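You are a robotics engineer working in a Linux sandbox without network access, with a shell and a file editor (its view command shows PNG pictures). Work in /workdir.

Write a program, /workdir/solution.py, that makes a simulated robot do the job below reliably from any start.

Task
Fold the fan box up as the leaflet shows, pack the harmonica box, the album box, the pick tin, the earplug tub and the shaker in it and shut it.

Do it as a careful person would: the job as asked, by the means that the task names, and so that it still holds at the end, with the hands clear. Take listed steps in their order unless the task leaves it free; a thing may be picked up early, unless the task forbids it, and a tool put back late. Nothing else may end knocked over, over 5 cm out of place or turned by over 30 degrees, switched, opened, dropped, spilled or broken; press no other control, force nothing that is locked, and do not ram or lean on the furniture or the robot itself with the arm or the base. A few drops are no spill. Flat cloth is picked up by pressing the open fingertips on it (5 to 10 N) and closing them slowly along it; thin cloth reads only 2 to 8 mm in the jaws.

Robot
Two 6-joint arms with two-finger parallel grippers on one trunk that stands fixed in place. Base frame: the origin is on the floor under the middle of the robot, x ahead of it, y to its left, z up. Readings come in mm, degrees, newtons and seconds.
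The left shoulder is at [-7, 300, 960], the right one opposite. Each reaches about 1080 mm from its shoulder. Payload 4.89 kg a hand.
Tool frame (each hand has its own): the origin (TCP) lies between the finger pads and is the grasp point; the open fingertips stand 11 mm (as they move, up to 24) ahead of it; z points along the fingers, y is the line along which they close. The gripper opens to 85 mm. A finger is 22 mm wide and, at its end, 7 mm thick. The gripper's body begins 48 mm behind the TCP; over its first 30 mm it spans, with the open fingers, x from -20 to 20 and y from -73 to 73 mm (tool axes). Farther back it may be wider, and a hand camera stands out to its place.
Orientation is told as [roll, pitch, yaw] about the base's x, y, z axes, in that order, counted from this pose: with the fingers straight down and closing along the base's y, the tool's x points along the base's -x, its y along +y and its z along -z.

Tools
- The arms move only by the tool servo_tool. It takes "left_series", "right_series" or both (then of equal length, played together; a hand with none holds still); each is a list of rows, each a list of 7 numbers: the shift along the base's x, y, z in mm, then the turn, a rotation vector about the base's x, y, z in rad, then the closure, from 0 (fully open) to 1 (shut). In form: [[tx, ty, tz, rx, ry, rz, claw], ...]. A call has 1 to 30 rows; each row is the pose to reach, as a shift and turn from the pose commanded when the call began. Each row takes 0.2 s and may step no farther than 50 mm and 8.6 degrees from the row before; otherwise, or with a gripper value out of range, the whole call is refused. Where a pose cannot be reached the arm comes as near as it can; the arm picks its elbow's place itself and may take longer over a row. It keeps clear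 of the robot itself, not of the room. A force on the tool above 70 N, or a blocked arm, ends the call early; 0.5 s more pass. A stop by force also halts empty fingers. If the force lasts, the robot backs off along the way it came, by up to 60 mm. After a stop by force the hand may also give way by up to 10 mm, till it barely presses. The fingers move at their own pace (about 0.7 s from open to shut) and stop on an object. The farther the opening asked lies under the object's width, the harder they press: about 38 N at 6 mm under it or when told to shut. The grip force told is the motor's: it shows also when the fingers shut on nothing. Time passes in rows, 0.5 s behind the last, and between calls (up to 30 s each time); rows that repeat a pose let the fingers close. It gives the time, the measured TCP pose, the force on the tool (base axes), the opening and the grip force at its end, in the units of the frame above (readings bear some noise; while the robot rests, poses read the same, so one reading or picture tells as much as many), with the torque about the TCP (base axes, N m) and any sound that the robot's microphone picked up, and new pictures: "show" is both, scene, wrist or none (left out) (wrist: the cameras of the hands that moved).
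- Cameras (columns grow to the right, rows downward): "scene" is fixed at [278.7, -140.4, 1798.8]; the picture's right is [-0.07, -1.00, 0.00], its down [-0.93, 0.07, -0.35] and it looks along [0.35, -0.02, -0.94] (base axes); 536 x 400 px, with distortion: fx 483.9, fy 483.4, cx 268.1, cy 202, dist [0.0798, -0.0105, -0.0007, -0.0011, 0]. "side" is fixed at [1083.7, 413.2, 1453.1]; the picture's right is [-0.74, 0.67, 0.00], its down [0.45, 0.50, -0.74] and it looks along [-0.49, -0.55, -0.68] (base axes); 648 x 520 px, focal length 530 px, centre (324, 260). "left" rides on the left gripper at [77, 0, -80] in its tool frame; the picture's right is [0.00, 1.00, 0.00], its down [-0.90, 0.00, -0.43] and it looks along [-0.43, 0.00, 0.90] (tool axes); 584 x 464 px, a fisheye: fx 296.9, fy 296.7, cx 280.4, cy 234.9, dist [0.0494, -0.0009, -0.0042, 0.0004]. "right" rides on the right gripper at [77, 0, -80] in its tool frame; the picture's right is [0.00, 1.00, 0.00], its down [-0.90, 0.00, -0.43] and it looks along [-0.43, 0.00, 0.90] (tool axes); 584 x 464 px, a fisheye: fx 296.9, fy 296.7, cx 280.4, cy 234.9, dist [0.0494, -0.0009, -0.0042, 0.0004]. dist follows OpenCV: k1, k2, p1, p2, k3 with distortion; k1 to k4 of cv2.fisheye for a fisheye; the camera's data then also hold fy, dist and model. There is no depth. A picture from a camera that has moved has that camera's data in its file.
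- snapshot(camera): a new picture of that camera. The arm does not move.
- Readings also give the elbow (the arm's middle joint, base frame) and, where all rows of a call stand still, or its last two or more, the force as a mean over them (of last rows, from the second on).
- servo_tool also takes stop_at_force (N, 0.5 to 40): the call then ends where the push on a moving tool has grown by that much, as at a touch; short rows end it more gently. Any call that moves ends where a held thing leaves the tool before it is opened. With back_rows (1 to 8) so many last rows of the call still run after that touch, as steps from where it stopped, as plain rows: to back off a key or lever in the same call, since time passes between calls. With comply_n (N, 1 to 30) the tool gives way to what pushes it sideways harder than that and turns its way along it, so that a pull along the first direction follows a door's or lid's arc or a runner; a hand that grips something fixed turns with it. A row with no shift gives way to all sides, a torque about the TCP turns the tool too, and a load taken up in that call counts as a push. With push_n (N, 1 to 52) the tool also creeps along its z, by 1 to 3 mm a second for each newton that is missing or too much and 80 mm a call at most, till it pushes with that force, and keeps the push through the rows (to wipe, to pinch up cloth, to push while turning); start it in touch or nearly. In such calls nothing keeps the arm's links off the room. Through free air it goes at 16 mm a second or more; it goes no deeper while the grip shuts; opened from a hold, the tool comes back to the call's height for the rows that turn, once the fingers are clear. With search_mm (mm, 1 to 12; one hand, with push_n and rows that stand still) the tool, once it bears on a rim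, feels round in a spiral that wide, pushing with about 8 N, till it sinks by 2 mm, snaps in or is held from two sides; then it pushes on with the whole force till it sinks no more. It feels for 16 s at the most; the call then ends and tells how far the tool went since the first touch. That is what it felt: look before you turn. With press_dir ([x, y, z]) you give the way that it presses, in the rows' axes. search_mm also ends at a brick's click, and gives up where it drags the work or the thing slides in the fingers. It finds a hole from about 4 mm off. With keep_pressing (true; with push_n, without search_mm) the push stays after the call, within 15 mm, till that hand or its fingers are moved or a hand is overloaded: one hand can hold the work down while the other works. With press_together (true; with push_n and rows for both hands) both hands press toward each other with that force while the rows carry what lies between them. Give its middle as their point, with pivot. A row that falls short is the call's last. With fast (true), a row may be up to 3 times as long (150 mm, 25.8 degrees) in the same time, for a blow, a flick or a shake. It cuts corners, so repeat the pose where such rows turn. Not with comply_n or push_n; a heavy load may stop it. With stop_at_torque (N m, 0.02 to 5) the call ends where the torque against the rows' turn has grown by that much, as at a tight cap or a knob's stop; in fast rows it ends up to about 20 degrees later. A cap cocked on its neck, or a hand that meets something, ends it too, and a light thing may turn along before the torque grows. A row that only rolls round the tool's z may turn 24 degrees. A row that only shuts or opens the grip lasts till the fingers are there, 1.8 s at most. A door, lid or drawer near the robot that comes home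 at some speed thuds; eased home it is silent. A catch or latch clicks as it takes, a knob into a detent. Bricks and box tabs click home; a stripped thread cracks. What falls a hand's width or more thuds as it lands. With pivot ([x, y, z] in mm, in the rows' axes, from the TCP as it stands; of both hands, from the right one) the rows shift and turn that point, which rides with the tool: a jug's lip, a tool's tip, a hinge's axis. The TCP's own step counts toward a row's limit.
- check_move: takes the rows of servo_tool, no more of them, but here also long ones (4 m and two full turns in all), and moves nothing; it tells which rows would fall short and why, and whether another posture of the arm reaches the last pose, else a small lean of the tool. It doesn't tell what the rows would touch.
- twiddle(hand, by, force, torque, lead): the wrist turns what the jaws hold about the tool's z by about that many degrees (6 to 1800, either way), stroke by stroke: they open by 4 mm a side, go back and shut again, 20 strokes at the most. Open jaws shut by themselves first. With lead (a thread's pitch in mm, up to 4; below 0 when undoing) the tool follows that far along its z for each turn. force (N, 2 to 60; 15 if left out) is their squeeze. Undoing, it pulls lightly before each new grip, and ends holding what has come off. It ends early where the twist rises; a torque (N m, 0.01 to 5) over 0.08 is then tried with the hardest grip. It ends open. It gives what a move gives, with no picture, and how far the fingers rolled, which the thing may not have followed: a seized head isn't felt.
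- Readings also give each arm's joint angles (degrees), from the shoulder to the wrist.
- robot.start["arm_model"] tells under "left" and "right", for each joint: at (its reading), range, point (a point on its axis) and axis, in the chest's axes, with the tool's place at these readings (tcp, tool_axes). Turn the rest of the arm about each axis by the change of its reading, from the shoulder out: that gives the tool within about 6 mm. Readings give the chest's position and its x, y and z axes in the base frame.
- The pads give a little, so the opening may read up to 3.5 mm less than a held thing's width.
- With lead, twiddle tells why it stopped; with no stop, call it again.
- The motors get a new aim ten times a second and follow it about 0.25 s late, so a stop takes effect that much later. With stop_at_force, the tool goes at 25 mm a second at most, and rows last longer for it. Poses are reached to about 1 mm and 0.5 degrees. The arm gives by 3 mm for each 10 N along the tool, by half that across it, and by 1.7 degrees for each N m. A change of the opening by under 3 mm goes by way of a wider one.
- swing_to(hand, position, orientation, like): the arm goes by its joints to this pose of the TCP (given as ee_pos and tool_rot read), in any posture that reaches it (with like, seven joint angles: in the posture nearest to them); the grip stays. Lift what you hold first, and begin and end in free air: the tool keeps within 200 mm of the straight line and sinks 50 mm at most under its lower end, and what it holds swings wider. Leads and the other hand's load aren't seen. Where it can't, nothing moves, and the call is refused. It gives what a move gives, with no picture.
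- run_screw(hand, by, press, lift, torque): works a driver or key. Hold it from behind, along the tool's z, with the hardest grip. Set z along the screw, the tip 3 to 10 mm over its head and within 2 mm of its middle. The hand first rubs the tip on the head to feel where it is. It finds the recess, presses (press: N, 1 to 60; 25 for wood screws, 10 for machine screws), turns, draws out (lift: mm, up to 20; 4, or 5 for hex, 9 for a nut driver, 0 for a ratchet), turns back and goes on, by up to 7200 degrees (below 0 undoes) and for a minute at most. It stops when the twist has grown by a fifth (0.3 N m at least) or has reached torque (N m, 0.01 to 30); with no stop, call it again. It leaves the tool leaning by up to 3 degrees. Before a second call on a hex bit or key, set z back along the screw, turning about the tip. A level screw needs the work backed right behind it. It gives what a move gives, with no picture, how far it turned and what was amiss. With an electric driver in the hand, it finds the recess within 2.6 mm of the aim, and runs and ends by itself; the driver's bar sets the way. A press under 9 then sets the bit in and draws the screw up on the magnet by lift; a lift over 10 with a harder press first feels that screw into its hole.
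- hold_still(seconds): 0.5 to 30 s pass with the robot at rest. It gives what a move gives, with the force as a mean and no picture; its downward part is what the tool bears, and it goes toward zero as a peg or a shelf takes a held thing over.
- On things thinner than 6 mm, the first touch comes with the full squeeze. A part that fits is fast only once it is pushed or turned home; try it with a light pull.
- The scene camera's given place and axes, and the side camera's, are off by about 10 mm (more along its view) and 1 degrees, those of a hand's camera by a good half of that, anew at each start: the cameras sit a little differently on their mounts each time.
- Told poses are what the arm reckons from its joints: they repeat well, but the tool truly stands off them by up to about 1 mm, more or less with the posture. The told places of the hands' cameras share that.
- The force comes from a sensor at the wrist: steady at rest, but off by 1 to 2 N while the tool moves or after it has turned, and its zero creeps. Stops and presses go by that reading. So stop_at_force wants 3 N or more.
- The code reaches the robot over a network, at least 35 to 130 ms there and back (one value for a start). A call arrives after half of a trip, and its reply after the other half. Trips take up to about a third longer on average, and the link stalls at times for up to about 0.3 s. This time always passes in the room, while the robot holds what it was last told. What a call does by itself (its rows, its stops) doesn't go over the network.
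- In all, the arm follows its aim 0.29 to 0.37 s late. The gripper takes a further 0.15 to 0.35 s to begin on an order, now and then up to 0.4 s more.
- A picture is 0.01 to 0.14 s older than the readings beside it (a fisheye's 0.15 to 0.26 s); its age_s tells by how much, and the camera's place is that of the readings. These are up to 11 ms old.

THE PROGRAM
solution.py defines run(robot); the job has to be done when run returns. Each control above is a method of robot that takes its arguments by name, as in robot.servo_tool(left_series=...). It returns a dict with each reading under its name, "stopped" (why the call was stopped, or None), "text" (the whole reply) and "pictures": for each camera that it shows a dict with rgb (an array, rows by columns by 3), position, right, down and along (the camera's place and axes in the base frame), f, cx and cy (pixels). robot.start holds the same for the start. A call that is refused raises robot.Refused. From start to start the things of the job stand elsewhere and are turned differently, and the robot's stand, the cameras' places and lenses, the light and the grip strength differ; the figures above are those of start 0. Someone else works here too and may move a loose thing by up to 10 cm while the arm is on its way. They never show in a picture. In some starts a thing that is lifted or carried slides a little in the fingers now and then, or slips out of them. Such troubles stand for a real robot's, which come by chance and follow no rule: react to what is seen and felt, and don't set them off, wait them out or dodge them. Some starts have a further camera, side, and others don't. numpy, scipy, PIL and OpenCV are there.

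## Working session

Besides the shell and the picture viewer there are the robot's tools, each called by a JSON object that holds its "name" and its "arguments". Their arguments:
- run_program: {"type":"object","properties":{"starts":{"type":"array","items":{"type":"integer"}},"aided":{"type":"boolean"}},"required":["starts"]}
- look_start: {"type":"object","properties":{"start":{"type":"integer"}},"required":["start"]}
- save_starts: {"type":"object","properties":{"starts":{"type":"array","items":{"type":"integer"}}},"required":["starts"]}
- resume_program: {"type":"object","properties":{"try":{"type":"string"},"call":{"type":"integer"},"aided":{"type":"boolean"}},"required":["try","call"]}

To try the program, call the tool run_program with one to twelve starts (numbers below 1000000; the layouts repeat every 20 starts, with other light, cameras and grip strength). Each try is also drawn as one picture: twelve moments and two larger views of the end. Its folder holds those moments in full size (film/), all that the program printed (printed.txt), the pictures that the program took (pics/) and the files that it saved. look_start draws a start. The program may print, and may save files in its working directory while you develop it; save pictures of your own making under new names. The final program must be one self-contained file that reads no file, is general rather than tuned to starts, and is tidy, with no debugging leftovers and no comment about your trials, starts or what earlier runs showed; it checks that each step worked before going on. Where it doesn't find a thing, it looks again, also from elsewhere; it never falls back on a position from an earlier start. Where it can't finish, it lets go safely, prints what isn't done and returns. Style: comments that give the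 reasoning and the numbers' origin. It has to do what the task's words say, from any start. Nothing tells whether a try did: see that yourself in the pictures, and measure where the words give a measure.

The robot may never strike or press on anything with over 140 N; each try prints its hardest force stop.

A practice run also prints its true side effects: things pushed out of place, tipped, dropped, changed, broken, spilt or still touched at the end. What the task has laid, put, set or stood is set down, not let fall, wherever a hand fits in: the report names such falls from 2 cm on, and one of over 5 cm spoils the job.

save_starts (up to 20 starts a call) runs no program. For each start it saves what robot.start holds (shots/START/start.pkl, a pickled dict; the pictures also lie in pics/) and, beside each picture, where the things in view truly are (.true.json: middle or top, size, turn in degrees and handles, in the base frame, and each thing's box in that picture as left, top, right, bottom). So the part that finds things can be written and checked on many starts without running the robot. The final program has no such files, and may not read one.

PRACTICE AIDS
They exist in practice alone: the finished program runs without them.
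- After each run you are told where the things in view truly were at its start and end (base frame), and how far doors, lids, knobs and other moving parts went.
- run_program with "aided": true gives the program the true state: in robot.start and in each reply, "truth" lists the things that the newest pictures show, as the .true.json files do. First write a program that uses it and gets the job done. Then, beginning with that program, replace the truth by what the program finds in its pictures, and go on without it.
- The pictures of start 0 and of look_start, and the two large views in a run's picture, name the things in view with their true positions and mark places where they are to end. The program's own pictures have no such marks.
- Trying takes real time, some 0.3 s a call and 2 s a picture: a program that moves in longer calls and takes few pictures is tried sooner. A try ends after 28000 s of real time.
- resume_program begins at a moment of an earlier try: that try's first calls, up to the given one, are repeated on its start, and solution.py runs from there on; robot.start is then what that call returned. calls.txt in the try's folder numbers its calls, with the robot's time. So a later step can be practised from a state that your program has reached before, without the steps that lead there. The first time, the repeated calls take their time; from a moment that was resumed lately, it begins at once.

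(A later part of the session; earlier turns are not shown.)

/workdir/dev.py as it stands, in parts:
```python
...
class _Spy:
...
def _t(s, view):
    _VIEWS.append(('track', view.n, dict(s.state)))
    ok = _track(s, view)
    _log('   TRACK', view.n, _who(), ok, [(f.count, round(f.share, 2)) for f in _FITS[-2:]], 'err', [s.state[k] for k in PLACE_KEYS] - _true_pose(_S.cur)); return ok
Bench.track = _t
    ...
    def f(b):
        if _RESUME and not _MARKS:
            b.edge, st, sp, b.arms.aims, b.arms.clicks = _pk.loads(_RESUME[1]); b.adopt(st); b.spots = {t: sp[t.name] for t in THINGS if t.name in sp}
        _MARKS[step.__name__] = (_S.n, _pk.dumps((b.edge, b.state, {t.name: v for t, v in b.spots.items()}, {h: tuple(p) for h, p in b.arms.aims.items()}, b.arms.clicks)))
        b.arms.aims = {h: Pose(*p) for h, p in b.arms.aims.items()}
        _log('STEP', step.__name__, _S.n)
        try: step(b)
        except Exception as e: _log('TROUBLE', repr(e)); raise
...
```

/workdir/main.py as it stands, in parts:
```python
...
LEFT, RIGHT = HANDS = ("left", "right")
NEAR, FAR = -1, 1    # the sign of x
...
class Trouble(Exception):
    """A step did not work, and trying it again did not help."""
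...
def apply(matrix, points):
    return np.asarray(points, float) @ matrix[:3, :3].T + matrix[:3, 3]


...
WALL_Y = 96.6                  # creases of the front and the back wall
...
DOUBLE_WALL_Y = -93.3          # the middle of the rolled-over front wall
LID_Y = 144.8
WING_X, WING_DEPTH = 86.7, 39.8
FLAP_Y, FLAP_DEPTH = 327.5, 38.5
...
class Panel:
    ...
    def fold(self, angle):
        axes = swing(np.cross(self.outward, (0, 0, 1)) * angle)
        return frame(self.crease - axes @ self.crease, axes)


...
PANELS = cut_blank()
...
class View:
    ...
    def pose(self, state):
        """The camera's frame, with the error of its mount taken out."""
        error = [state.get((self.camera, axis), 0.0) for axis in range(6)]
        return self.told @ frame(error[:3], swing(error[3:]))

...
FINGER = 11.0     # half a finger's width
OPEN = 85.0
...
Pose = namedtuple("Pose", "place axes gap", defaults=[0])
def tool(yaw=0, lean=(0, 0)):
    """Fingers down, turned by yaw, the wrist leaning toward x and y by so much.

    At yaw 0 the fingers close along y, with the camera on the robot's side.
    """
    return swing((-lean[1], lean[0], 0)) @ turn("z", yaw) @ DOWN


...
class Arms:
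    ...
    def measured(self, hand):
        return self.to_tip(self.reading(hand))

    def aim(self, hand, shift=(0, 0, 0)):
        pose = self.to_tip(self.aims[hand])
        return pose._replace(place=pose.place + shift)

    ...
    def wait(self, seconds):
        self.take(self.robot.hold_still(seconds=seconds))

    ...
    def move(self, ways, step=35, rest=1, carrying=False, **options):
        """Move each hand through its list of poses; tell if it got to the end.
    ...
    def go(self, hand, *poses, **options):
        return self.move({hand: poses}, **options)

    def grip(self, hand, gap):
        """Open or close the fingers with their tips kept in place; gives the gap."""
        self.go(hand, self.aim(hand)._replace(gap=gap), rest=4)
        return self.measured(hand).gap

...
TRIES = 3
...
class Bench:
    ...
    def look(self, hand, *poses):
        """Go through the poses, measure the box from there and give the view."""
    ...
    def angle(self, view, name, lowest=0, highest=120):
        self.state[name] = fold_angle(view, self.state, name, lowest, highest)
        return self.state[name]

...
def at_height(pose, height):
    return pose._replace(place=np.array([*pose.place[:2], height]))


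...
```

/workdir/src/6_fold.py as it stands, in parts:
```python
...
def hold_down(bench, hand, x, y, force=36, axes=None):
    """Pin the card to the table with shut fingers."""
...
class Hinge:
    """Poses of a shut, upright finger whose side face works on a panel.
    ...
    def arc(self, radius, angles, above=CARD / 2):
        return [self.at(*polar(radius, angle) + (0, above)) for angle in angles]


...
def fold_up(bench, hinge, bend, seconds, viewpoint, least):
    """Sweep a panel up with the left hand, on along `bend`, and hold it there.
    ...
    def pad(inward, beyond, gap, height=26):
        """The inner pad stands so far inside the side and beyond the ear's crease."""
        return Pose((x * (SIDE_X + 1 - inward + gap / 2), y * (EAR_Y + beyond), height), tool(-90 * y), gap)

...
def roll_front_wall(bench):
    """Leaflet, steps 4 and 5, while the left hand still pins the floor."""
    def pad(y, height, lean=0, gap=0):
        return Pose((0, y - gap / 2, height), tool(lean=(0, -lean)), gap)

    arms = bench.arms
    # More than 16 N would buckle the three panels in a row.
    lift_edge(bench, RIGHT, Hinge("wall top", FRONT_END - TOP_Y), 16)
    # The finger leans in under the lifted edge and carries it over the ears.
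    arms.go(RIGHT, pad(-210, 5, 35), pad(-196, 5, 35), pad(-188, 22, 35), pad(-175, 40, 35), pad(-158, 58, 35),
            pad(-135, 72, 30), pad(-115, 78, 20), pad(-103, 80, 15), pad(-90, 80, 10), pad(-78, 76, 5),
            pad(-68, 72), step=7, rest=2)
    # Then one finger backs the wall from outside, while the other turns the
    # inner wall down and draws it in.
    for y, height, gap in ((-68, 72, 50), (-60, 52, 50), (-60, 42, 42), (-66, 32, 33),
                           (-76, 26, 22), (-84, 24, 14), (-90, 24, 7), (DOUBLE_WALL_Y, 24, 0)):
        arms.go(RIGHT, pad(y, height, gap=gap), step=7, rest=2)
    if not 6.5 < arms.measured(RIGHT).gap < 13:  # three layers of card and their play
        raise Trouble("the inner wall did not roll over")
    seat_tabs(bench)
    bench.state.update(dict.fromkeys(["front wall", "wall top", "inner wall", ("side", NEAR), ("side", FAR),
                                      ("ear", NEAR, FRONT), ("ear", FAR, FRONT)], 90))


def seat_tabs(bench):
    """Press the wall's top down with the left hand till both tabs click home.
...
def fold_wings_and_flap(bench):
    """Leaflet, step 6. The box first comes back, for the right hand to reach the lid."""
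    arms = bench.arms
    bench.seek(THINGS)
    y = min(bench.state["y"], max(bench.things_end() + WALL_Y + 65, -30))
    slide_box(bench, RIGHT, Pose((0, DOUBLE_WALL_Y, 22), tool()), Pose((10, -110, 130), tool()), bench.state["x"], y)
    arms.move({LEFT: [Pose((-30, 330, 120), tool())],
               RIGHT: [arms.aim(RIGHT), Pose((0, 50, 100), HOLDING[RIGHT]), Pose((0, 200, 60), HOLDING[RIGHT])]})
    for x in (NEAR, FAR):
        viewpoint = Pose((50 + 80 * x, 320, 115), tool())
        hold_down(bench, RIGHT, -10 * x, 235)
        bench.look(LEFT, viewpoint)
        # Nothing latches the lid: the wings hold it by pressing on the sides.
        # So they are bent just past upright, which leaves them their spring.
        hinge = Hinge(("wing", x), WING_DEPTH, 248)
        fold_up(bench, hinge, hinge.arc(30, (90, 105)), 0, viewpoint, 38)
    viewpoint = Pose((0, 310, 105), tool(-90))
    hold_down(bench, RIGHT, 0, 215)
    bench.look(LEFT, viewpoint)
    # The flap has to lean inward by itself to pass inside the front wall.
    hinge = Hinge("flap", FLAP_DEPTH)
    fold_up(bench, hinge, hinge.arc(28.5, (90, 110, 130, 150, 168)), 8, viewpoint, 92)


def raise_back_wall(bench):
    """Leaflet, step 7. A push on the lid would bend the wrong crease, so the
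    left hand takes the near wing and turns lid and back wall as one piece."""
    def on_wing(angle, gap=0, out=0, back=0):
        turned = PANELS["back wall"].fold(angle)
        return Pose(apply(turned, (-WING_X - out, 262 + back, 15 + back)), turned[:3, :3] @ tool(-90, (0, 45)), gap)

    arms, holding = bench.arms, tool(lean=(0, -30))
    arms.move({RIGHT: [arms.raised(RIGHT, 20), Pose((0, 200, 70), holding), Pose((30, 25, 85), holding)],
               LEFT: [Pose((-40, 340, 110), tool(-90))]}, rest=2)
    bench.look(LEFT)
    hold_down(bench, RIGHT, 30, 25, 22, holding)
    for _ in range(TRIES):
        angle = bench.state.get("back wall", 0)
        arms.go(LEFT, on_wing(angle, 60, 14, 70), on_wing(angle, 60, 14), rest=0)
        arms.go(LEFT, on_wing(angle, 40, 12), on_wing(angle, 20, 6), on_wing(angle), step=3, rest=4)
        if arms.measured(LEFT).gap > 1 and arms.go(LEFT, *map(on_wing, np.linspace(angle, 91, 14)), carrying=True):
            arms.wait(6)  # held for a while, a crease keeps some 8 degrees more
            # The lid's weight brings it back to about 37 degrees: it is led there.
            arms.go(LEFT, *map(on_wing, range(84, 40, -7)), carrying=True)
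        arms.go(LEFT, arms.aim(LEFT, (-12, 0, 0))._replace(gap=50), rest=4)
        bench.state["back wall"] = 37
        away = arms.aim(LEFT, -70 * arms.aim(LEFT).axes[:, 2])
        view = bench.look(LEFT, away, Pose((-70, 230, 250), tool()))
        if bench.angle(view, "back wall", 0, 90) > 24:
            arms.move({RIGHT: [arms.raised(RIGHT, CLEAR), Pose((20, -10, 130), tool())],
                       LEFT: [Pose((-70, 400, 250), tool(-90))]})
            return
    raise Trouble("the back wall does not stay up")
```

```bash
cd /workdir && cp src/8_shut.py exp/8_shut_twowing.py
cat > src/8_shut.py <<'E'
# ------------------------------------------------------------------ shutting

def lid_point(wall, lid, along):
    """A point on the middle line of the lid's outside, so far from its crease."""
    return apply(PANELS["back wall"].fold(wall) @ PANELS["lid"].fold(lid), (0, LID_Y + along, 0))


def behind_lid(wall, lid, along, lean):
    """The shut left hand, with its side against the lid."""
    axes = tool(-90, (0, lean))
    return Pose(lid_point(wall, lid, along) + axes[:, 0] * FINGER, axes)


def astride(lid, back=0, up=0):
    """The open left hand with one fingertip behind the back wall, one on the lid.

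    The first stands 15 mm under the lid's crease, so the hand leans 10 degrees
    more than the lid slopes.
    """
    axes = tool(lean=(0, 100 - lid))
    return Pose((0, WALL_Y + 2 + back, 36 + up) - axes[:, 1] * OPEN / 2, axes, OPEN)


def shoehorn(y):
    """The right fingers' sides as a slope that ends at y, just over the front wall."""
    axes = tool(90, (0, -15))
    return Pose((0, y, 61) + axes[:, 0] * FINGER, axes, 40)


def swing_lid_over(bench):
    """Push the lid from behind till it leans over the box, which the right hand holds."""
    arms = bench.arms
    handle = Pose((0, DOUBLE_WALL_Y, 28), tool(), 30)
    below = max(bench.state["back wall"] - 22, 12)
    entry = behind_lid(below, 0, 215, 45)
    arms.move({RIGHT: [at_height(handle, 90)], LEFT: [entry._replace(place=(0, 400, 200))]}, rest=2)
    bench.look(RIGHT)
    arms.move({RIGHT: [at_height(handle, 70), handle], LEFT: [arms.aim(LEFT), entry]})
    if arms.grip(RIGHT, 0) < 6:
        raise Trouble("the front wall is not between the fingers")
    way = ((below, 0, 160, 45), (25, 0, 160, 45), (35, 0, 160, 45), (45, 2, 160, 45), (55, 3, 160, 45),
           (65, 6, 155, 40), (75, 8, 150, 35), (85, 10, 145, 30), (90, 15, 140, 25), (90, 22, 135, 20))
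    arms.go(LEFT, *(behind_lid(*place) for place in way), step=15, rest=2)
    arms.grip(RIGHT, handle.gap)
    arms.go(RIGHT, at_height(handle, 62), Pose((0, -150, 75), tool(), 30), shoehorn(-150), rest=0)
    # Sliding toward the crease, the finger drags the box down rather than forward.
    arms.go(LEFT, behind_lid(90, 35, 120, 20), behind_lid(90, 48, 100, 25),
            Pose(lid_point(90, 52, 90), tool(lean=(0, 30))), astride(70, 11, 15), astride(72, 6), step=10)


def tuck_flap(bench):
    """Lead the flap in behind the front wall and press the lid; tell if it is home."""
    arms = bench.arms
    arms.go(LEFT, astride(73))
    # Both hands give way, which leaves the flap's edge 7 mm inside the wall.
    arms.go(RIGHT, shoehorn(-120), shoehorn(-78), step=6, rest=2)
    arms.go(LEFT, *map(astride, (76, 79, 82, 85)), rest=2)
    arms.go(RIGHT, shoehorn(-150), step=15)
    arms.go(LEFT, *map(astride, (88, 91, 94)), rest=2)
    hand = arms.measured(LEFT)
    return (hand.place - hand.axes[:, 1] * OPEN / 2)[2] < lid_point(90, 86, 80)[2]


def shut(bench):
    """Leaflet, step 8."""
    arms = bench.arms
    swing_lid_over(bench)
    if not any(tuck_flap(bench) for _ in range(TRIES)):
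        raise Trouble("the lid does not go home")
    arms.wait(10)  # for the creases to set
    arms.go(LEFT, astride(90, 5, 5), astride(90, 10, 70), step=15, rest=0)
    bench.state.update(dict.fromkeys(["back wall", "lid", "flap", ("wing", NEAR), ("wing", FAR)], 90))
    arms.move({LEFT: [Pose((-60, 220, 170), tool(), OPEN)], RIGHT: [Pose((0, -170, 110), tool())]})
    arms.wait(3)
    if bench.angle(bench.look(RIGHT), "lid", 30, 96) < 86:
        raise Trouble("the lid does not stay shut")


E
python3 - <<'E'
import re
p='/workdir/src/6_fold.py'; s=open(p).read()
a=s.index("    for y, height, gap in ((-68, 72, 50)"); b=s.index("    seat_tabs(bench)\n")
s=s[:a]+'''    for y, height, gap in ((-68, 72, 50), (-60, 52, 50), (-60, 42, 42), (-65, 31, 34), (-75, 22, 24)):
        arms.go(RIGHT, pad(y, height, gap=gap), step=7, rest=2)
    # The tabs may scrape over the floor. So the pinch begins low and rises as it
    # closes: its friction then lifts the inner wall instead of wedging it.
    for low in (18, 13, 10):
        for y, height, gap in ((-79, low, 20), (-84, low + 1, 14), (-90, low + 4, 7), (DOUBLE_WALL_Y, low + 7, 0)):
            arms.go(RIGHT, pad(y, height, gap=gap), step=7, rest=2)
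        if 6.5 < arms.measured(RIGHT).gap < 12:  # three layers of card and their play
            break
        arms.go(RIGHT, pad(-74, low + 7, gap=26), pad(-72, low - 4, gap=28), rest=3)
    else:
        raise Trouble("the inner wall did not roll over")
'''+s[b:]
a=s.index("        # Nothing latches the lid"); b=s.index("def raise_back_wall")
s=s[:a]+'''        # A wing has to stay upright by itself, or it would land on the side's top.
        hinge = Hinge(("wing", x), WING_DEPTH, 248)
        fold_up(bench, hinge, hinge.arc(30, (90, 110, 130, 150, 161)), 5, viewpoint, 86)
    viewpoint = Pose((0, 310, 105), tool(-90))
    hold_down(bench, RIGHT, 0, 215)
    bench.look(LEFT, viewpoint)
    # Nothing latches the lid: the flap holds it by pressing on the front wall.
    # So it is bent just past upright, which leaves it its spring.
    hinge = Hinge("flap", FLAP_DEPTH)
    fold_up(bench, hinge, hinge.arc(28.5, (90, 105)), 0, viewpoint, 38)


'''+s[b:]
s=s.replace('''        arms.go(LEFT, on_wing(angle, 60, 14, 70), on_wing(angle, 60, 14), rest=0)
        arms.go(LEFT, on_wing(angle, 40, 12), on_wing(angle, 20, 6), on_wing(angle), step=3, rest=4)
        if arms.measured(LEFT).gap > 1 and arms.go(''','''        arms.go(LEFT, on_wing(angle, 36, 70), on_wing(angle, 36), rest=0)
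        if arms.grip(LEFT, 0) > 1 and arms.go(''')
s=s.replace('''    def on_wing(angle, gap=0, out=0, back=0):
        turned = PANELS["back wall"].fold(angle)
        return Pose(apply(turned, (-WING_X - out, 262 + back, 15 + back)), turned[:3, :3] @ tool(-90, (0, 45)), gap)
''','''    def on_wing(angle, gap=0, back=0):
        """The wing is held 4 degrees past upright, since it keeps any bend outward."""
        turned = PANELS["back wall"].fold(angle) @ PANELS["wing", NEAR].fold(4)
        return Pose(apply(turned, (-WING_X, 262 + back, 15 + back)), turned[:3, :3] @ tool(-90, (0, 45)), gap)
''')
s=s.replace("        arms.go(LEFT, arms.aim(LEFT, (-12, 0, 0))._replace(gap=50), rest=4)\n","        arms.grip(LEFT, 36)\n")
open(p,'w').write(s)
p='/workdir/dev.py'; s=open(p).read()
s=s.replace("[(f.count, round(f.share, 2)) for f in _FITS[-2:]]","*[f'{f.count}/{f.share:.2f}' for f in _FITS[-2:]]")
open(p,'w').write(s)
E
./build dev.py; cat off.py; head -30 runs/027_start3/calls.txt; ls runs/027_start3/pics | head -20
```

```text
from main import *
import pickle,glob,json,time,sys,os
np.set_printoptions(precision=1,suppress=True,linewidth=200)
def loadv(f):
    c=json.load(open(f[:-4]+'.json')); c['rgb']=cv2.imread(f)[:,:,::-1].copy()
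    v=View('left' if 'left' in f.split('/')[-1] else 'right',c); v.name=f.split('/')[-1][:-4]; return v
def files(d): return [f for f in sorted(glob.glob(d+'/pics/*.png')) if f.endswith(('left.png','right.png'))]
def rec(d): return pickle.load(open(d+'/rec.pkl','rb'))
def true_pose(T):
    M={'left side':(-91.5,0),'right side':(91.5,0),'front wall':(0,-96.6),'back wall':(0,96.6)}
    if abs(T.get('fan box back wall',{'now':9})['now'])<1:
        M['lid']=(0,144.6)
        if abs(T.get('fan box lid',{'now':9})['now'])<1: M.update({'lid flap':(0,327.6),'left lid wing':(-86.7,236.2),'right lid wing':(86.7,236.2)})
    A=[];B=[]
    if 'fan box' in T: A=[(0,0)];B=[T['fan box']['centre'][:2]]
    for n,m in M.items():
        if 'fan box '+n in T: A.append(m);B.append(T['fan box '+n]['pivot'][:2])
    if len(A)<2: return np.full(4,np.nan)
    A=np.array(A)@[1,1j];B=np.array(B)@[1,1j]
    a=np.angle(np.sum((B-B.mean())*np.conj(A-A.mean()))); o=B.mean()-A.mean()*np.exp(1j*a)
    return np.array([o.real,o.imag,740,np.degrees(a)])
def draw(v,state,reach=4):
    im=cv2.resize(v.lens['rgb'][:,:,::-1],None,fx=1,fy=1); fr=panel_frames(state)
    o,f,_,_=silhouette(fr,v.eye(state))
    for p in v.project(state,in_world(fr,o,f)): cv2.circle(im,tuple(np.clip(np.round(p),-999,999).astype(int)),1,(0,0,255),-1)
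    for p in match_edges(v,state,reach).pixels: cv2.circle(im,tuple(np.round(p).astype(int)),1,(255,255,0),-1)
    cv2.putText(im,v.name,(5,18),0,.6,(0,255,255),2)
    return im
def montage(ims,n=3,f='view/a.png'):
    ims=list(ims)
    while len(ims)%n: ims.append(ims[0]*0)
    cv2.imwrite(f,np.vstack([np.hstack(ims[i:i+n]) for i in range(0,len(ims),n)]))
1 0.1 s snapshot
2 0.3 s snapshot
3 3.5 s servo_tool
4 3.7 s snapshot
5 3.8 s snapshot
6 7.4 s servo_tool
7 7.5 s snapshot
8 7.7 s snapshot
9 11.4 s servo_tool
10 11.6 s snapshot
11 11.7 s snapshot
12 13.9 s servo_tool
13 14.0 s snapshot
14 14.2 s snapshot
15 19.2 s servo_tool
16 21.5 s servo_tool
17 22.9 s servo_tool
18 23.0 s snapshot
19 25.4 s servo_tool
20 27.1 s servo_tool
21 30.5 s servo_tool
22 32.4 s servo_tool
23 35.0 s servo_tool
24 37.5 s servo_tool
25 41.7 s servo_tool
26 50.3 s hold_still
27 53.2 s servo_tool
28 55.1 s servo_tool
29 55.2 s snapshot
30 59.5 s servo_tool
000_left.json
000_left.png
000_right.json
000_right.png
000_scene.json
000_scene.png
000_side.json
000_side.png
001_left.json
001_left.png
002_right.json
002_right.png
004_left.json
004_left.png
005_right.json
005_right.png
008_left.json
008_left.png
009_right.json
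009_right.png
```

View /workdir/runs/027_start3/film.png

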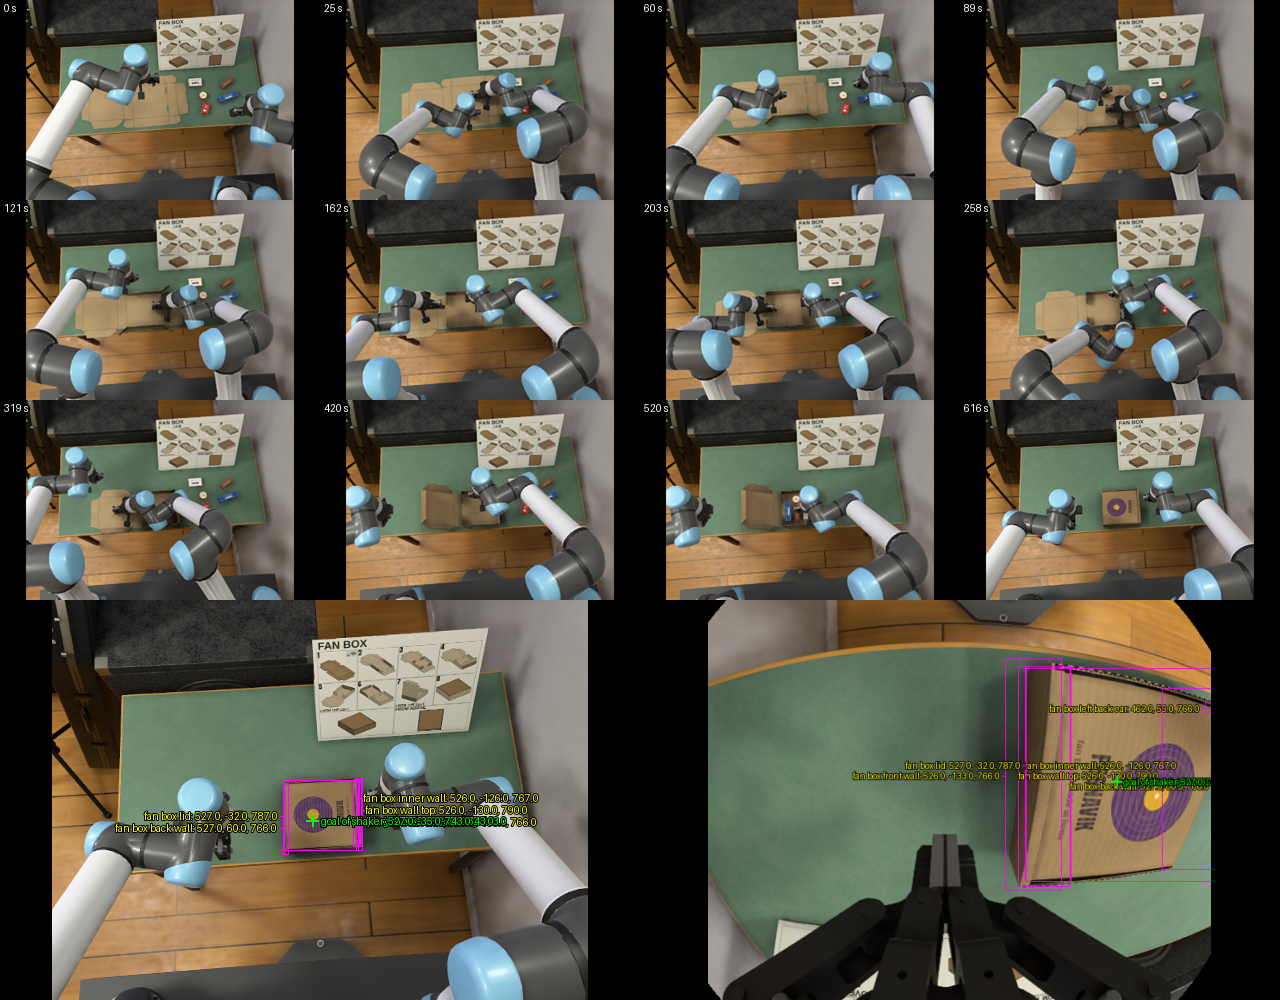

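{"name": "run_program", "arguments": {"starts": [17,2,12,13], "aided": true}}

```text
start 17: the program ran to its end; ended at 654 s after 287 calls; force stops 0; side effects: none; picture: runs/028_start17/film.png
truly, at the start (base frame, mm): fan box middle [800.0, 46.0, 741.0], turned -29.0 degrees; harmonica box middle [707.0, -243.0, 751.0], turned -154.0 degrees; fan box inside top [801.0, 48.0, 743.0], turned -29.0 degrees; album box middle [820.0, -428.0, 749.0], turned 155.0 degrees; pick tin middle [725.0, -435.0, 749.0], turned 15.0 degrees; earplug tub middle [868.0, -197.0, 750.0], turned -21.0 degrees; shaker middle [759.0, -341.0, 751.0], turned -179.0 degrees; fan box left side middle [699.0, 103.0, 741.0], turned to 0.0 degrees (shut 90.0, open 0.0); fan box left front ear middle [640.0, -5.0, 741.0], turned to -0.0 degrees (shut 90.0, open 0.0); fan box left back ear middle [758.0, 208.0, 741.0], turned to 0.0 degrees (shut 90.0, open 0.0); fan box front wall middle [741.0, -59.0, 741.0], turned to -0.0 degrees (shut 90.0, open 0.0); fan box wall top middle [728.0, -83.0, 741.0], turned to -0.0 degrees (shut 90.0, open 0.0); fan box inner wall middle [715.0, -107.0, 741.0], turned to 0.0 degrees (shut 90.0, open 0.0); fan box back wall middle [859.0, 152.0, 741.0], turned to -0.0 degrees (shut 90.0, open 0.0); fan box left lid wing middle [824.0, 307.0, 741.0], turned to 0.0 degrees (shut 90.0, open 0.0); fan box right side middle [901.0, -10.0, 741.0], turned to 0.0 degrees (shut 90.0, open 0.0)
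truly, at the end (base frame, mm): fan box middle [712.0, -26.0, 741.0], turned 0.0 degrees; harmonica box middle [697.0, 39.0, 754.0], turned 179.0 degrees; fan box inside top [712.0, -24.0, 743.0], turned 0.0 degrees; album box middle [675.0, -61.0, 752.0], turned 179.0 degrees; pick tin middle [757.0, -63.0, 752.0], turned -1.0 degrees; earplug tub middle [764.0, -6.0, 753.0], turned -21.0 degrees; shaker middle [680.0, -7.0, 754.0], turned 177.0 degrees; fan box wall top middle [711.0, -120.0, 790.0], turned to 79.4 degrees (shut 90.0, open 0.0); fan box front wall middle [711.0, -123.0, 766.0], turned to 89.5 degrees (shut 90.0, open 0.0); fan box inner wall middle [711.0, -116.0, 767.0], turned to 99.6 degrees (shut 90.0, open 0.0); fan box lid flap middle [711.0, -112.0, 765.0], turned to 87.9 degrees (shut 90.0, open 0.0); fan box left front ear middle [648.0, -119.0, 766.0], turned to 89.6 degrees (shut 90.0, open 0.0); fan box right front ear middle [773.0, -120.0, 766.0], turned to 89.6 degrees (shut 90.0, open 0.0); fan box lid middle [712.0, -21.0, 787.0], turned to 92.2 degrees (shut 90.0, open 0.0); fan box left back ear middle [647.0, 68.0, 766.0], turned to 89.5 degrees (shut 90.0, open 0.0); fan box left lid wing middle [625.0, -23.0, 768.0], turned to 92.9 degrees (shut 90.0, open 0.0)
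truly, parts that move: fan box left side turns from 90 (shut) to 0 (open) degrees: 0 at the start, 0 to 145.9 on the way, 88.8 at the end; fan box left front ear turns from 90 (shut) to 0 (open) degrees: -0 at the start, -27.2 to 164.6 on the way, 89.6 at the end; fan box left back ear turns from 90 (shut) to 0 (open) degrees: 0 at the start, -27.1 to 162.1 on the way, 89.5 at the end; fan box front wall turns from 90 (shut) to 0 (open) degrees: -0 at the start, -0.1 to 90.8 on the way, 89.5 at the end; fan box wall top turns from 90 (shut) to 0 (open) degrees: -0 at the start, -0 to 83.4 on the way, 79.4 at the end; fan box inner wall turns from 90 (shut) to 0 (open) degrees: 0 at the start, 0 to 124 on the way, 99.6 at the end; fan box back wall turns from 90 (shut) to 0 (open) degrees: -0 at the start, -0.3 to 90.5 on the way, 89.2 at the end; fan box left lid wing turns from 90 (shut) to 0 (open) degrees: 0 at the start, -0.9 to 158.9 on the way, 92.9 at the end
The fan box is folded, packed and shut.

start 2: the program ran to its end; ended at 651 s after 279 calls; force stops 0; side effects: none; picture: runs/028_start2/film.png
truly, at the start (base frame, mm): fan box middle [559.0, -60.0, 741.0], turned -8.0 degrees; harmonica box middle [467.0, -313.0, 751.0], turned 81.0 degrees; fan box inside top [559.0, -58.0, 743.0], turned -8.0 degrees; album box middle [645.0, -320.0, 749.0], turned -24.0 degrees; pick tin middle [624.0, -416.0, 749.0], turned 73.0 degrees; earplug tub middle [544.0, -328.0, 750.0], turned 24.0 degrees; shaker middle [639.0, -542.0, 751.0], turned 71.0 degrees; fan box back wall middle [576.0, 60.0, 741.0], turned to -0.0 degrees (shut 90.0, open 0.0); fan box left back ear middle [462.0, 76.0, 741.0], turned to 0.0 degrees (shut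 90.0, open 0.0); fan box left side middle [444.0, -43.0, 741.0], turned to 0.0 degrees (shut 90.0, open 0.0); fan box right back ear middle [690.0, 43.0, 741.0], turned to 0.0 degrees (shut 90.0, open 0.0); fan box right side middle [673.0, -76.0, 741.0], turned to 0.0 degrees (shut 90.0, open 0.0); fan box inner wall middle [534.0, -233.0, 741.0], turned to 0.0 degrees (shut 90.0, open 0.0); fan box lid middle [593.0, 174.0, 741.0], turned to 0.0 degrees (shut 90.0, open 0.0); fan box front wall middle [541.0, -179.0, 741.0], turned to -0.0 degrees (shut 90.0, open 0.0); fan box wall top middle [538.0, -206.0, 741.0], turned to -0.0 degrees (shut 90.0, open 0.0)
truly, at the end (base frame, mm): fan box middle [531.0, -51.0, 741.0], turned -1.0 degrees; harmonica box middle [519.0, 16.0, 754.0], turned 177.0 degrees; fan box inside top [531.0, -49.0, 743.0], turned -1.0 degrees; album box middle [495.0, -87.0, 752.0], turned -1.0 degrees; pick tin middle [574.0, -93.0, 752.0], turned 178.0 degrees; earplug tub middle [582.0, -35.0, 753.0], turned 38.0 degrees; shaker middle [501.0, -31.0, 754.0], turned 179.0 degrees; fan box wall top middle [529.0, -145.0, 790.0], turned to 77.7 degrees (shut 90.0, open 0.0); fan box front wall middle [529.0, -148.0, 766.0], turned to 89.6 degrees (shut 90.0, open 0.0); fan box inner wall middle [529.0, -141.0, 767.0], turned to 101.3 degrees (shut 90.0, open 0.0); fan box lid flap middle [530.0, -137.0, 763.0], turned to 87.8 degrees (shut 90.0, open 0.0); fan box left front ear middle [467.0, -143.0, 766.0], turned to 89.6 degrees (shut 90.0, open 0.0); fan box right front ear middle [592.0, -145.0, 766.0], turned to 89.6 degrees (shut 90.0, open 0.0); fan box lid middle [531.0, -46.0, 786.0], turned to 92.4 degrees (shut 90.0, open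 0.0); fan box left lid wing middle [445.0, -47.0, 767.0], turned to 92.6 degrees (shut 90.0, open 0.0); fan box left side middle [439.0, -50.0, 766.0], turned to 89.4 degrees (shut 90.0, open 0.0)
truly, parts that move: fan box back wall turns from 90 (shut) to 0 (open) degrees: -0 at the start, -0.1 to 90.6 on the way, 89.7 at the end; fan box left back ear turns from 90 (shut) to 0 (open) degrees: 0 at the start, -71.6 to 163 on the way, 89.6 at the end; fan box left side turns from 90 (shut) to 0 (open) degrees: 0 at the start, 0 to 158.7 on the way, 89.4 at the end; fan box right back ear turns from 90 (shut) to 0 (open) degrees: 0 at the start, -65.4 to 162.9 on the way, 90.5 at the end; fan box right side turns from 90 (shut) to 0 (open) degrees: 0 at the start, 0 to 156.8 on the way, 88.7 at the end; fan box inner wall turns from 90 (shut) to 0 (open) degrees: 0 at the start, 0 to 123.5 on the way, 101.3 at the end; fan box lid turns from 90 (shut) to 0 (open) degrees: 0 at the start, -1 to 92.4 on the way, 92.4 at the end; fan box front wall turns from 90 (shut) to 0 (open) degrees: -0 at the start, -0.1 to 90.6 on the way, 89.6 at the end
The fan box is folded, packed and shut.

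start 12: the program ran to its end; ended at 448 s after 190 calls; force stops 0; side effects: none; picture: runs/028_start12/film.png
truly, at the start (base frame, mm): fan box middle [789.0, -48.0, 741.0], turned -8.0 degrees; harmonica box middle [849.0, -438.0, 751.0], turned 178.0 degrees; fan box inside top [789.0, -46.0, 743.0], turned -8.0 degrees; album box middle [754.0, -318.0, 749.0], turned 85.0 degrees; pick tin middle [672.0, -298.0, 749.0], turned -51.0 degrees; earplug tub middle [858.0, -294.0, 750.0], turned -162.0 degrees; shaker middle [715.0, -450.0, 751.0], turned 136.0 degrees; fan box left back ear middle [692.0, 88.0, 741.0], turned to 0.0 degrees (shut 90.0, open 0.0); fan box left side middle [675.0, -31.0, 741.0], turned to 0.0 degrees (shut 90.0, open 0.0); fan box left lid wing middle [719.0, 204.0, 741.0], turned to 0.0 degrees (shut 90.0, open 0.0); fan box inner wall middle [764.0, -221.0, 741.0], turned to 0.0 degrees (shut 90.0, open 0.0); fan box back wall middle [806.0, 72.0, 741.0], turned to -0.0 degrees (shut 90.0, open 0.0); fan box left front ear middle [657.0, -153.0, 741.0], turned to -0.0 degrees (shut 90.0, open 0.0); fan box wall top middle [768.0, -195.0, 741.0], turned to -0.0 degrees (shut 90.0, open 0.0); fan box lid middle [823.0, 186.0, 741.0], turned to 0.0 degrees (shut 90.0, open 0.0); fan box front wall middle [772.0, -168.0, 741.0], turned to -0.0 degrees (shut 90.0, open 0.0)
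truly, at the end (base frame, mm): fan box middle [715.0, -32.0, 741.0], turned 0.0 degrees; harmonica box middle [849.0, -438.0, 751.0], turned 178.0 degrees; fan box inside top [715.0, -30.0, 743.0], turned 0.0 degrees; album box middle [754.0, -318.0, 749.0], turned 85.0 degrees; pick tin middle [672.0, -298.0, 749.0], turned -51.0 degrees; earplug tub middle [858.0, -294.0, 750.0], turned -162.0 degrees; shaker middle [715.0, -450.0, 751.0], turned 136.0 degrees; fan box lid flap middle [717.0, 254.0, 896.0], turned to 51.0 degrees (shut 90.0, open 0.0); box leaflet middle [1042.0, -308.0, 873.0], turned -89.0 degrees; fan box left lid wing middle [629.0, 170.0, 840.0], turned to 87.5 degrees (shut 90.0, open 0.0); fan box lid middle [717.0, 178.0, 823.0], turned to -0.7 degrees (shut 90.0, open 0.0); fan box right lid wing middle [803.0, 169.0, 840.0], turned to 92.9 degrees (shut 90.0, open 0.0); fan box right front ear middle [777.0, -126.0, 766.0], turned to 89.6 degrees (shut 90.0, open 0.0); fan box wall top middle [715.0, -125.0, 790.0], turned to 81.1 degrees (shut 90.0, open 0.0); fan box front wall middle [715.0, -129.0, 766.0], turned to 89.5 degrees (shut 90.0, open 0.0); fan box inner wall middle [715.0, -122.0, 767.0], turned to 98.0 degrees (shut 90.0, open 0.0)
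truly, parts that move: fan box left back ear turns from 90 (shut) to 0 (open) degrees: 0 at the start, -56.7 to 162.7 on the way, 90.9 at the end; fan box left side turns from 90 (shut) to 0 (open) degrees: 0 at the start, 0 to 154.1 on the way, 88.8 at the end; fan box left lid wing turns from 90 (shut) to 0 (open) degrees: 0 at the start, -1 to 149.7 on the way, 87.5 at the end; fan box inner wall turns from 90 (shut) to 0 (open) degrees: 0 at the start, 0 to 125.3 on the way, 98 at the end; fan box back wall turns from 90 (shut) to 0 (open) degrees: -0 at the start, -0.2 to 88.7 on the way, 36.4 at the end; fan box left front ear turns from 90 (shut) to 0 (open) degrees: -0 at the start, -56.7 to 162.9 on the way, 89.6 at the end; fan box wall top turns from 90 (shut) to 0 (open) degrees: -0 at the start, -0 to 83.2 on the way, 81.1 at the end; fan box lid turns from 90 (shut) to 0 (open) degrees: 0 at the start, -0.7 to 2.8 on the way, -0.7 at the end
Stopped: a move was stopped in row 3 (right hand): the arm was blocked (forearm on something outside); the commanded pose is now the measured one. Not done: pack the five things; shut the lid.

start 13: the program ran to its end; ended at 653 s after 269 calls; force stops 0; side effects: none; picture: runs/028_start13/film.png
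truly, at the start (base frame, mm): fan box middle [545.0, -38.0, 741.0], turned -21.0 degrees; harmonica box middle [409.0, -348.0, 751.0], turned -104.0 degrees; fan box inside top [546.0, -37.0, 743.0], turned -21.0 degrees; album box middle [612.0, -343.0, 749.0], turned -36.0 degrees; pick tin middle [560.0, -439.0, 749.0], turned 171.0 degrees; earplug tub middle [427.0, -541.0, 750.0], turned -165.0 degrees; shaker middle [578.0, -554.0, 751.0], turned 31.0 degrees; fan box front wall middle [502.0, -151.0, 741.0], turned to -0.0 degrees (shut 90.0, open 0.0); fan box left front ear middle [394.0, -112.0, 741.0], turned to -0.0 degrees (shut 90.0, open 0.0); fan box wall top middle [492.0, -177.0, 741.0], turned to -0.0 degrees (shut 90.0, open 0.0); fan box left side middle [437.0, 3.0, 741.0], turned to 0.0 degrees (shut 90.0, open 0.0); fan box inner wall middle [483.0, -202.0, 741.0], turned to 0.0 degrees (shut 90.0, open 0.0); fan box right front ear middle [610.0, -194.0, 741.0], turned to -0.0 degrees (shut 90.0, open 0.0); fan box right side middle [653.0, -79.0, 741.0], turned to 0.0 degrees (shut 90.0, open 0.0); fan box back wall middle [588.0, 75.0, 741.0], turned to -0.0 degrees (shut 90.0, open 0.0); fan box left back ear middle [480.0, 115.0, 741.0], turned to 0.0 degrees (shut 90.0, open 0.0)
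truly, at the end (base frame, mm): fan box middle [476.0, -59.0, 741.0], turned 1.0 degrees; harmonica box middle [460.0, 6.0, 754.0], turned 1.0 degrees; fan box inside top [476.0, -57.0, 743.0], turned 1.0 degrees; album box middle [441.0, -97.0, 752.0], turned 2.0 degrees; pick tin middle [521.0, -97.0, 752.0], turned -178.0 degrees; earplug tub middle [529.0, -40.0, 753.0], turned -170.0 degrees; shaker middle [445.0, -41.0, 754.0], turned 1.0 degrees; fan box wall top middle [478.0, -152.0, 790.0], turned to 79.1 degrees (shut 90.0, open 0.0); fan box front wall middle [478.0, -155.0, 766.0], turned to 89.5 degrees (shut 90.0, open 0.0); fan box inner wall middle [478.0, -148.0, 767.0], turned to 99.9 degrees (shut 90.0, open 0.0); fan box lid flap middle [478.0, -145.0, 765.0], turned to 88.5 degrees (shut 90.0, open 0.0); fan box left front ear middle [416.0, -153.0, 766.0], turned to 89.6 degrees (shut 90.0, open 0.0); fan box right front ear middle [541.0, -151.0, 766.0], turned to 89.6 degrees (shut 90.0, open 0.0); fan box lid middle [476.0, -53.0, 787.0], turned to 91.7 degrees (shut 90.0, open 0.0); fan box left lid wing middle [389.0, -58.0, 768.0], turned to 90.7 degrees (shut 90.0, open 0.0); fan box left back ear middle [409.0, 33.0, 766.0], turned to 89.6 degrees (shut 90.0, open 0.0)
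truly, parts that move: fan box front wall turns from 90 (shut) to 0 (open) degrees: -0 at the start, -0.1 to 90.9 on the way, 89.5 at the end; fan box left front ear turns from 90 (shut) to 0 (open) degrees: -0 at the start, -61.6 to 163.6 on the way, 89.6 at the end; fan box wall top turns from 90 (shut) to 0 (open) degrees: -0 at the start, -0 to 81.4 on the way, 79.1 at the end; fan box left side turns from 90 (shut) to 0 (open) degrees: 0 at the start, 0 to 155.5 on the way, 88.8 at the end; fan box inner wall turns from 90 (shut) to 0 (open) degrees: 0 at the start, 0 to 125.9 on the way, 99.9 at the end; fan box right front ear turns from 90 (shut) to 0 (open) degrees: -0 at the start, -68.4 to 164.5 on the way, 89.6 at the end; fan box right side turns from 90 (shut) to 0 (open) degrees: 0 at the start, 0 to 157.6 on the way, 88.8 at the end; fan box back wall turns from 90 (shut) to 0 (open) degrees: -0 at the start, -0.1 to 90.6 on the way, 89.7 at the end
The fan box is folded, packed and shut.
```

```bash
cd /workdir && cat > sm <<'E'
#!/bin/bash
# sm RUN : short summary of the logs
cd /workdir; for d in runs/$1_*; do echo "== $d"; grep -E "TROUBLE|False|SHORT|Traceback|Error" $d/log.txt | cut -d'|' -f1 | cut -c1-170
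grep '  !' $d/log.txt | grep -v "changed by as much" | sed 's/; the commanded pose.*//; s/stopped in //' | tr -s ' ' | tr '\n' ';'; echo
grep ANGLE $d/log.txt | sed "s/ *ANGLE [0-9]* //; s/[(),']//g; s/\.0 true /\//" | tr '\n' ';'; echo; done
E
chmod +x sm; ./sm 028; for r in 17 2 13; do sed -n '/STEP shut/,$p' runs/028_start$r/log.txt | tail -n +6 | sed -E 's/ (LS|RS|LFE|RFE|LBE|RBE|FW|WT|IW)=[0-9]*//g; s/ t=[0-9]* [a-z_]*:/ /' | tr -s ' '; done; sed -n '/STEP pack/,$p' runs/028_start12/log.txt | cut -d'|' -f1
```

```text
== runs/028_start12
TROUBLE Trouble('a move was stopped in row 3 (right hand): the arm was blocked (forearm on something outside); the commanded pose is now the measured one')
 ! 99 ['row 3 (right hand): the held thing left the tool; ! 111 ['heard: click, click']; ! 186 ['the right forearm leant on something, up to 20 N']; ! 188 ['the right forearm leant on something, up to 21 N', 'stops so far: 1', 'row 3 (right hand): the arm was blocked (forearm on something outside); ! 189 ['the right forearm leant on something, up to 16 N', 'stops so far: 1']; ! 190 ['the right forearm leant on something, up to 29 N', 'stops so far: 1'];
side -1 120/90.9 WRONG;side 1 90/90.0 ;ear 1 1 92/92.2 ;ear -1 1 92/91.2 ;ear 1 -1 92/92.3 ;ear -1 -1 92/91.6 ;wing -1 86/87.5 ;wing 1 100/92.9 WRONG;flap 50/51.1 ;back wall 36/36.4 ;
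== runs/028_start13
 ! 97 ['row 4 (right hand): the held thing left the tool; ! 100 ['row 3 (right hand): the held thing left the tool; ! 109 ['heard: click, click']; ! 208 ['row 23 (right hand): the held thing left the tool;
side -1 92/91.9 ;side 1 92/93.2 ;ear 1 1 92/92.4 ;ear -1 1 92/92.5 ;ear 1 -1 90/91.9 ;ear -1 -1 88/93.9 ;wing -1 90/90.9 ;wing 1 100/94.6 ;flap 48/48.4 ;back wall 32/33.6 ;lid 88/91.7 ;
== runs/028_start17
 ! 104 ['row 4 (right hand): the held thing left the tool; ! 112 ['row 9 (right hand): the held thing left the tool; ! 115 ['heard: click, click'];
side -1 120/86.2 WRONG;side 1 90/91.1 ;ear 1 1 92/91.9 ;ear -1 1 90/90.6 ;ear 1 -1 88/89.9 ;ear -1 -1 92/92.0 ;wing -1 92/93.2 ;wing 1 92/93.5 ;flap 48/49.8 ;back wall 34/35.2 ;lid 88/92.2 ;
== runs/028_start2
 ! 107 ['heard: click, click'];
side -1 94/93.9 ;side 1 92/92.4 ;ear 1 1 92/92.1 ;ear -1 1 92/93.2 ;ear 1 -1 94/93.8 ;ear -1 -1 92/92.5 ;wing -1 92/93.0 ;wing 1 92/93.4 ;flap 50/51.3 ;back wall 34/35.3 ;lid 88/92.4 ;
273 1232 L[ -0.6 57.8 171.5] g0 F[-0.3 0.5 -4.6] | LID=22 LW=93 RW=93 FL=50 box[711, -12, 741] -1
274 1233 R[ 0. -93.2 28.2] g30 F[ 0.2 0. -0.2] | LID=21 LW=93 RW=93 FL=50 box[711, -13, 741] -1
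275 1234 R[ 0.4 -160.3 58.4] g40 F[-4. -3.2 0.1] | LID=21 LW=93 RW=93 FL=50 box[711, -13, 741] -1
277 1236 L[-0.1 67. 56.4] g85 F[0.2 2.2 0.9] | BW=90 LID=65 FL=50 box[711, -21, 741] 0
278 1243 L[-0.2 61. 55.3] g85 F[0.3 2.3 0.8] | BW=90 LID=67 FL=50 box[711, -26, 741] -1
279 1245 L[ 0.1 61.5 60. ] g85 F[-2.6 4.6 9.6] R[ -0.1 -89.4 56.7] g40 F[-4.1 -7.4 -2.7] | BW=84 LID=69 FL=99 box[711, -26, 741] 0
280 1246 L[ 1. 57.1 55.7] g85 F[-1.7 3.3 15.5] R[ -0.6 -90.2 56.1] g40 F[-3.3 -8.7 -4.4] | BW=86 LID=77 FL=119 box[712, -26, 741] 0
281 1247 R[ 0.1 -161. 58.1] g40 F[-3.8 -3.7 -0.3] | BW=88 LID=81 FL=93 box[712, -26, 741] 0
282 1248 L[-0. 56.3 42.1] g85 F[-0.3 1.4 2.9] | BW=90 LID=91 FL=89 box[712, -26, 741] 0
284 1260 L[ 0. 67.2 112.6] g85 F[-0. 0.4 -0.3] | BW=89 LID=92 FL=88 box[712, -26, 741] 0
285 1262 L[-60.8 219.6 170. ] g85 F[-0.4 0.4 -0.5] R[ 0.5 -169.9 110.7] g0 F[ 0.4 -0.1 -1.1] | LID=92 LW=93 FL=88 box[712, -26, 741] 0
 TRACK 287 shut:1264 True 109/0.99 109/0.99 err [-1.1 1.7 0.3 0.2]
 ANGLE 287 lid 88.0 true 92.2 
real Wed Dec 23 04:02:29 2026 856
265 1232 L[ 0.2 57.9 171.9] g0 F[ 3.7 1. -1.5] | LID=21 LW=93 RW=93 FL=51 box[529, -35, 742] -1
266 1233 R[ 0.2 -93.5 27.6] g30 F[ 0.1 0. -0.3] | LID=20 LW=93 RW=93 FL=51 box[529, -36, 741] -1
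267 1234 R[ -0.2 -160.3 58.1] g40 F[ 2.2 1.8 -3.7] | LID=20 LW=93 RW=93 FL=51 box[529, -36, 741] -1
269 1236 L[-0.3 67.2 56.7] g85 F[-0.5 1.1 1.9] | BW=91 LID=64 FL=51 box[530, -47, 741] -1
270 1243 L[ 0.2 61.2 56. ] g85 F[0.3 2.3 1.5] | BW=91 LID=66 FL=51 box[530, -51, 741] -1
271 1245 L[ 0.3 60.9 58.9] g85 F[-0.3 4. 9. ] R[ -0.9 -89.1 57.1] g40 F[ 2.5 -1.9 -5.8] | BW=85 LID=68 FL=104 box[530, -51, 741] -1
272 1246 L[ 0.9 56.7 57. ] g85 F[-3.5 2.8 21.6] R[ -1.1 -90.1 56. ] g40 F[ 2.2 -5. -9. ] | BW=85 LID=76 FL=118 box[531, -51, 742] -1
273 1247 R[ -0.2 -161. 57.6] g40 F[ 2. 1.5 -3.7] | BW=89 LID=81 FL=94 box[531, -51, 741] -1
274 1248 L[-0.2 56.2 42.3] g85 F[0.2 1.2 3.5] | BW=90 LID=91 FL=89 box[531, -51, 741] -1
276 1260 L[ 0.2 66.6 113.4] g85 F[ 0.3 0.2 -0.6] | BW=90 LID=92 FL=88 box[531, -51, 741] -1
277 1262 L[-60.4 220. 169.9] g85 F[ 0. -0.6 -0.2] R[ -0.4 -169.9 109.4] g0 F[-0.3 -0. -0.3] | LID=92 LW=93 FL=88 box[531, -51, 741] -1
 TRACK 279 shut:1264 True 112/0.99 152/0.99 err [ 0.4 0.6 -0.8 0.2]
 ANGLE 279 lid 88.0 true 92.4 
real Wed Dec 23 04:02:28 2026 833
255 1232 L[ -0. 57.4 171.6] g0 F[-0.4 2.1 2.7] | LID=21 LW=91 RW=94 FL=48 box[475, -45, 742] 1
256 1233 R[ -0.4 -93.9 27.9] g30 F[-0.2 0.1 -0. ] | LID=21 LW=91 RW=94 FL=48 box[475, -46, 741] 1
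257 1234 R[ -0. -161.2 58.1] g40 F[ 0.1 -0.9 -2.9] | LID=21 LW=91 RW=94 FL=48 box[475, -46, 741] 1
259 1236 L[-0. 66.7 56. ] g85 F[-1.3 -1.5 0.6] | BW=91 LID=65 FL=48 box[476, -55, 741] 1
260 1243 L[ 0. 61. 55.8] g85 F[-0.9 -0.6 0. ] | BW=91 LID=66 FL=48 box[476, -59, 741] 1
261 1245 L[ 0.6 61.5 59.6] g85 F[-3.6 2.4 9.4] R[ 0. -89.8 57.1] g40 F[ 0.4 -5.4 -5.8] | BW=84 LID=68 FL=98 box[476, -59, 741] 1
262 1246 L[ 1.5 57.2 54.7] g85 F[-3.1 1. 16.7] R[ -0.3 -90.5 56.4] g39 F[ 0.3 -7.1 -7.4] | BW=86 LID=77 FL=119 box[476, -58, 741] 1
263 1247 R[ -0.3 -160.9 58.5] g40 F[ 0.3 -1. -2.9] | BW=88 LID=81 FL=93 box[476, -58, 741] 1
264 1248 L[-0.1 55.8 42. ] g85 F[-0.6 0.3 2.5] | BW=90 LID=91 FL=89 box[476, -58, 741] 1
266 1260 L[ 0.1 66.4 113.4] g85 F[-0.8 -0.7 -0.9] | BW=90 LID=92 FL=88 box[476, -59, 741] 1
267 1262 L[-59.8 219.6 169.5] g85 F[-0.2 -0.7 -0.4] R[ -0.2 -170.5 110.1] g0 F[-0.4 0. -0.3] | LID=92 LW=91 FL=88 box[476, -59, 741] 1
 TRACK 269 shut:1264 True 95/0.98 141/0.99 err [-2.1 -0. 0.5 0.1]
 ANGLE 269 lid 88.0 true 91.7 
real Wed Dec 23 04:02:28 2026 833
STEP pack 183
184 t=437 pack:1181 R[ 19.3  -9.7 131.1] g0 F[-0.  -0.1 -0. ] 
   TRACK 185 pack:1181 True 96/0.99 96/0.98 err [0.3 0.7 0.8 0.3]
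   THINGS 185 pack:1181 har- sha- ear[1.1 2.3] alb[1.1 1.8] pic[ 1.1 -0.7]
   ! 186 ['the right forearm leant on something, up to 20 N']
186 t=442 pick_up:1134 R[ 134.3 -403.    91.1] g51 F[ 0.6 -0.3  0.1] 
   THINGS 187 pick_up:1135 har[0.1 0.3] sha- ear[ 0.6 -0.2] alb[ 1.6 -0.7] pic-
   ! 188 ['the right forearm leant on something, up to 21 N', 'stops so far: 1', 'stopped in row 3 (right hand): the arm was blocked (forearm on something outside); the commanded pose is now the measured one']
188 t=444 pick_up:1140 R[ 133.8 -403.2   69. ] g51 F[-0.1 -0.2  0.3] 
TROUBLE Trouble('a move was stopped in row 3 (right hand): the arm was blocked (forearm on something outside); the commanded pose is now the measured one')
   ! 189 ['the right forearm leant on something, up to 16 N', 'stops so far: 1']
189 t=446 let_go:1288 L[-69.  399.3 249.1] g15 F[ 0.8 -2.1  4.6] R[ 134.3 -403.2   69.5] g66 F[-0.1  0.1  0.1] 
   ! 190 ['the right forearm leant on something, up to 29 N', 'stops so far: 1']
190 t=448 let_go:1289 L[-69.  399.1 249.1] g15 F[ 0.5 -1.9  4.6] R[ 133.5 -403.2  150.4] g66 F[ 0.1  0.1 -0.1] 
real Wed Dec 23 04:02:27 2026 597
```

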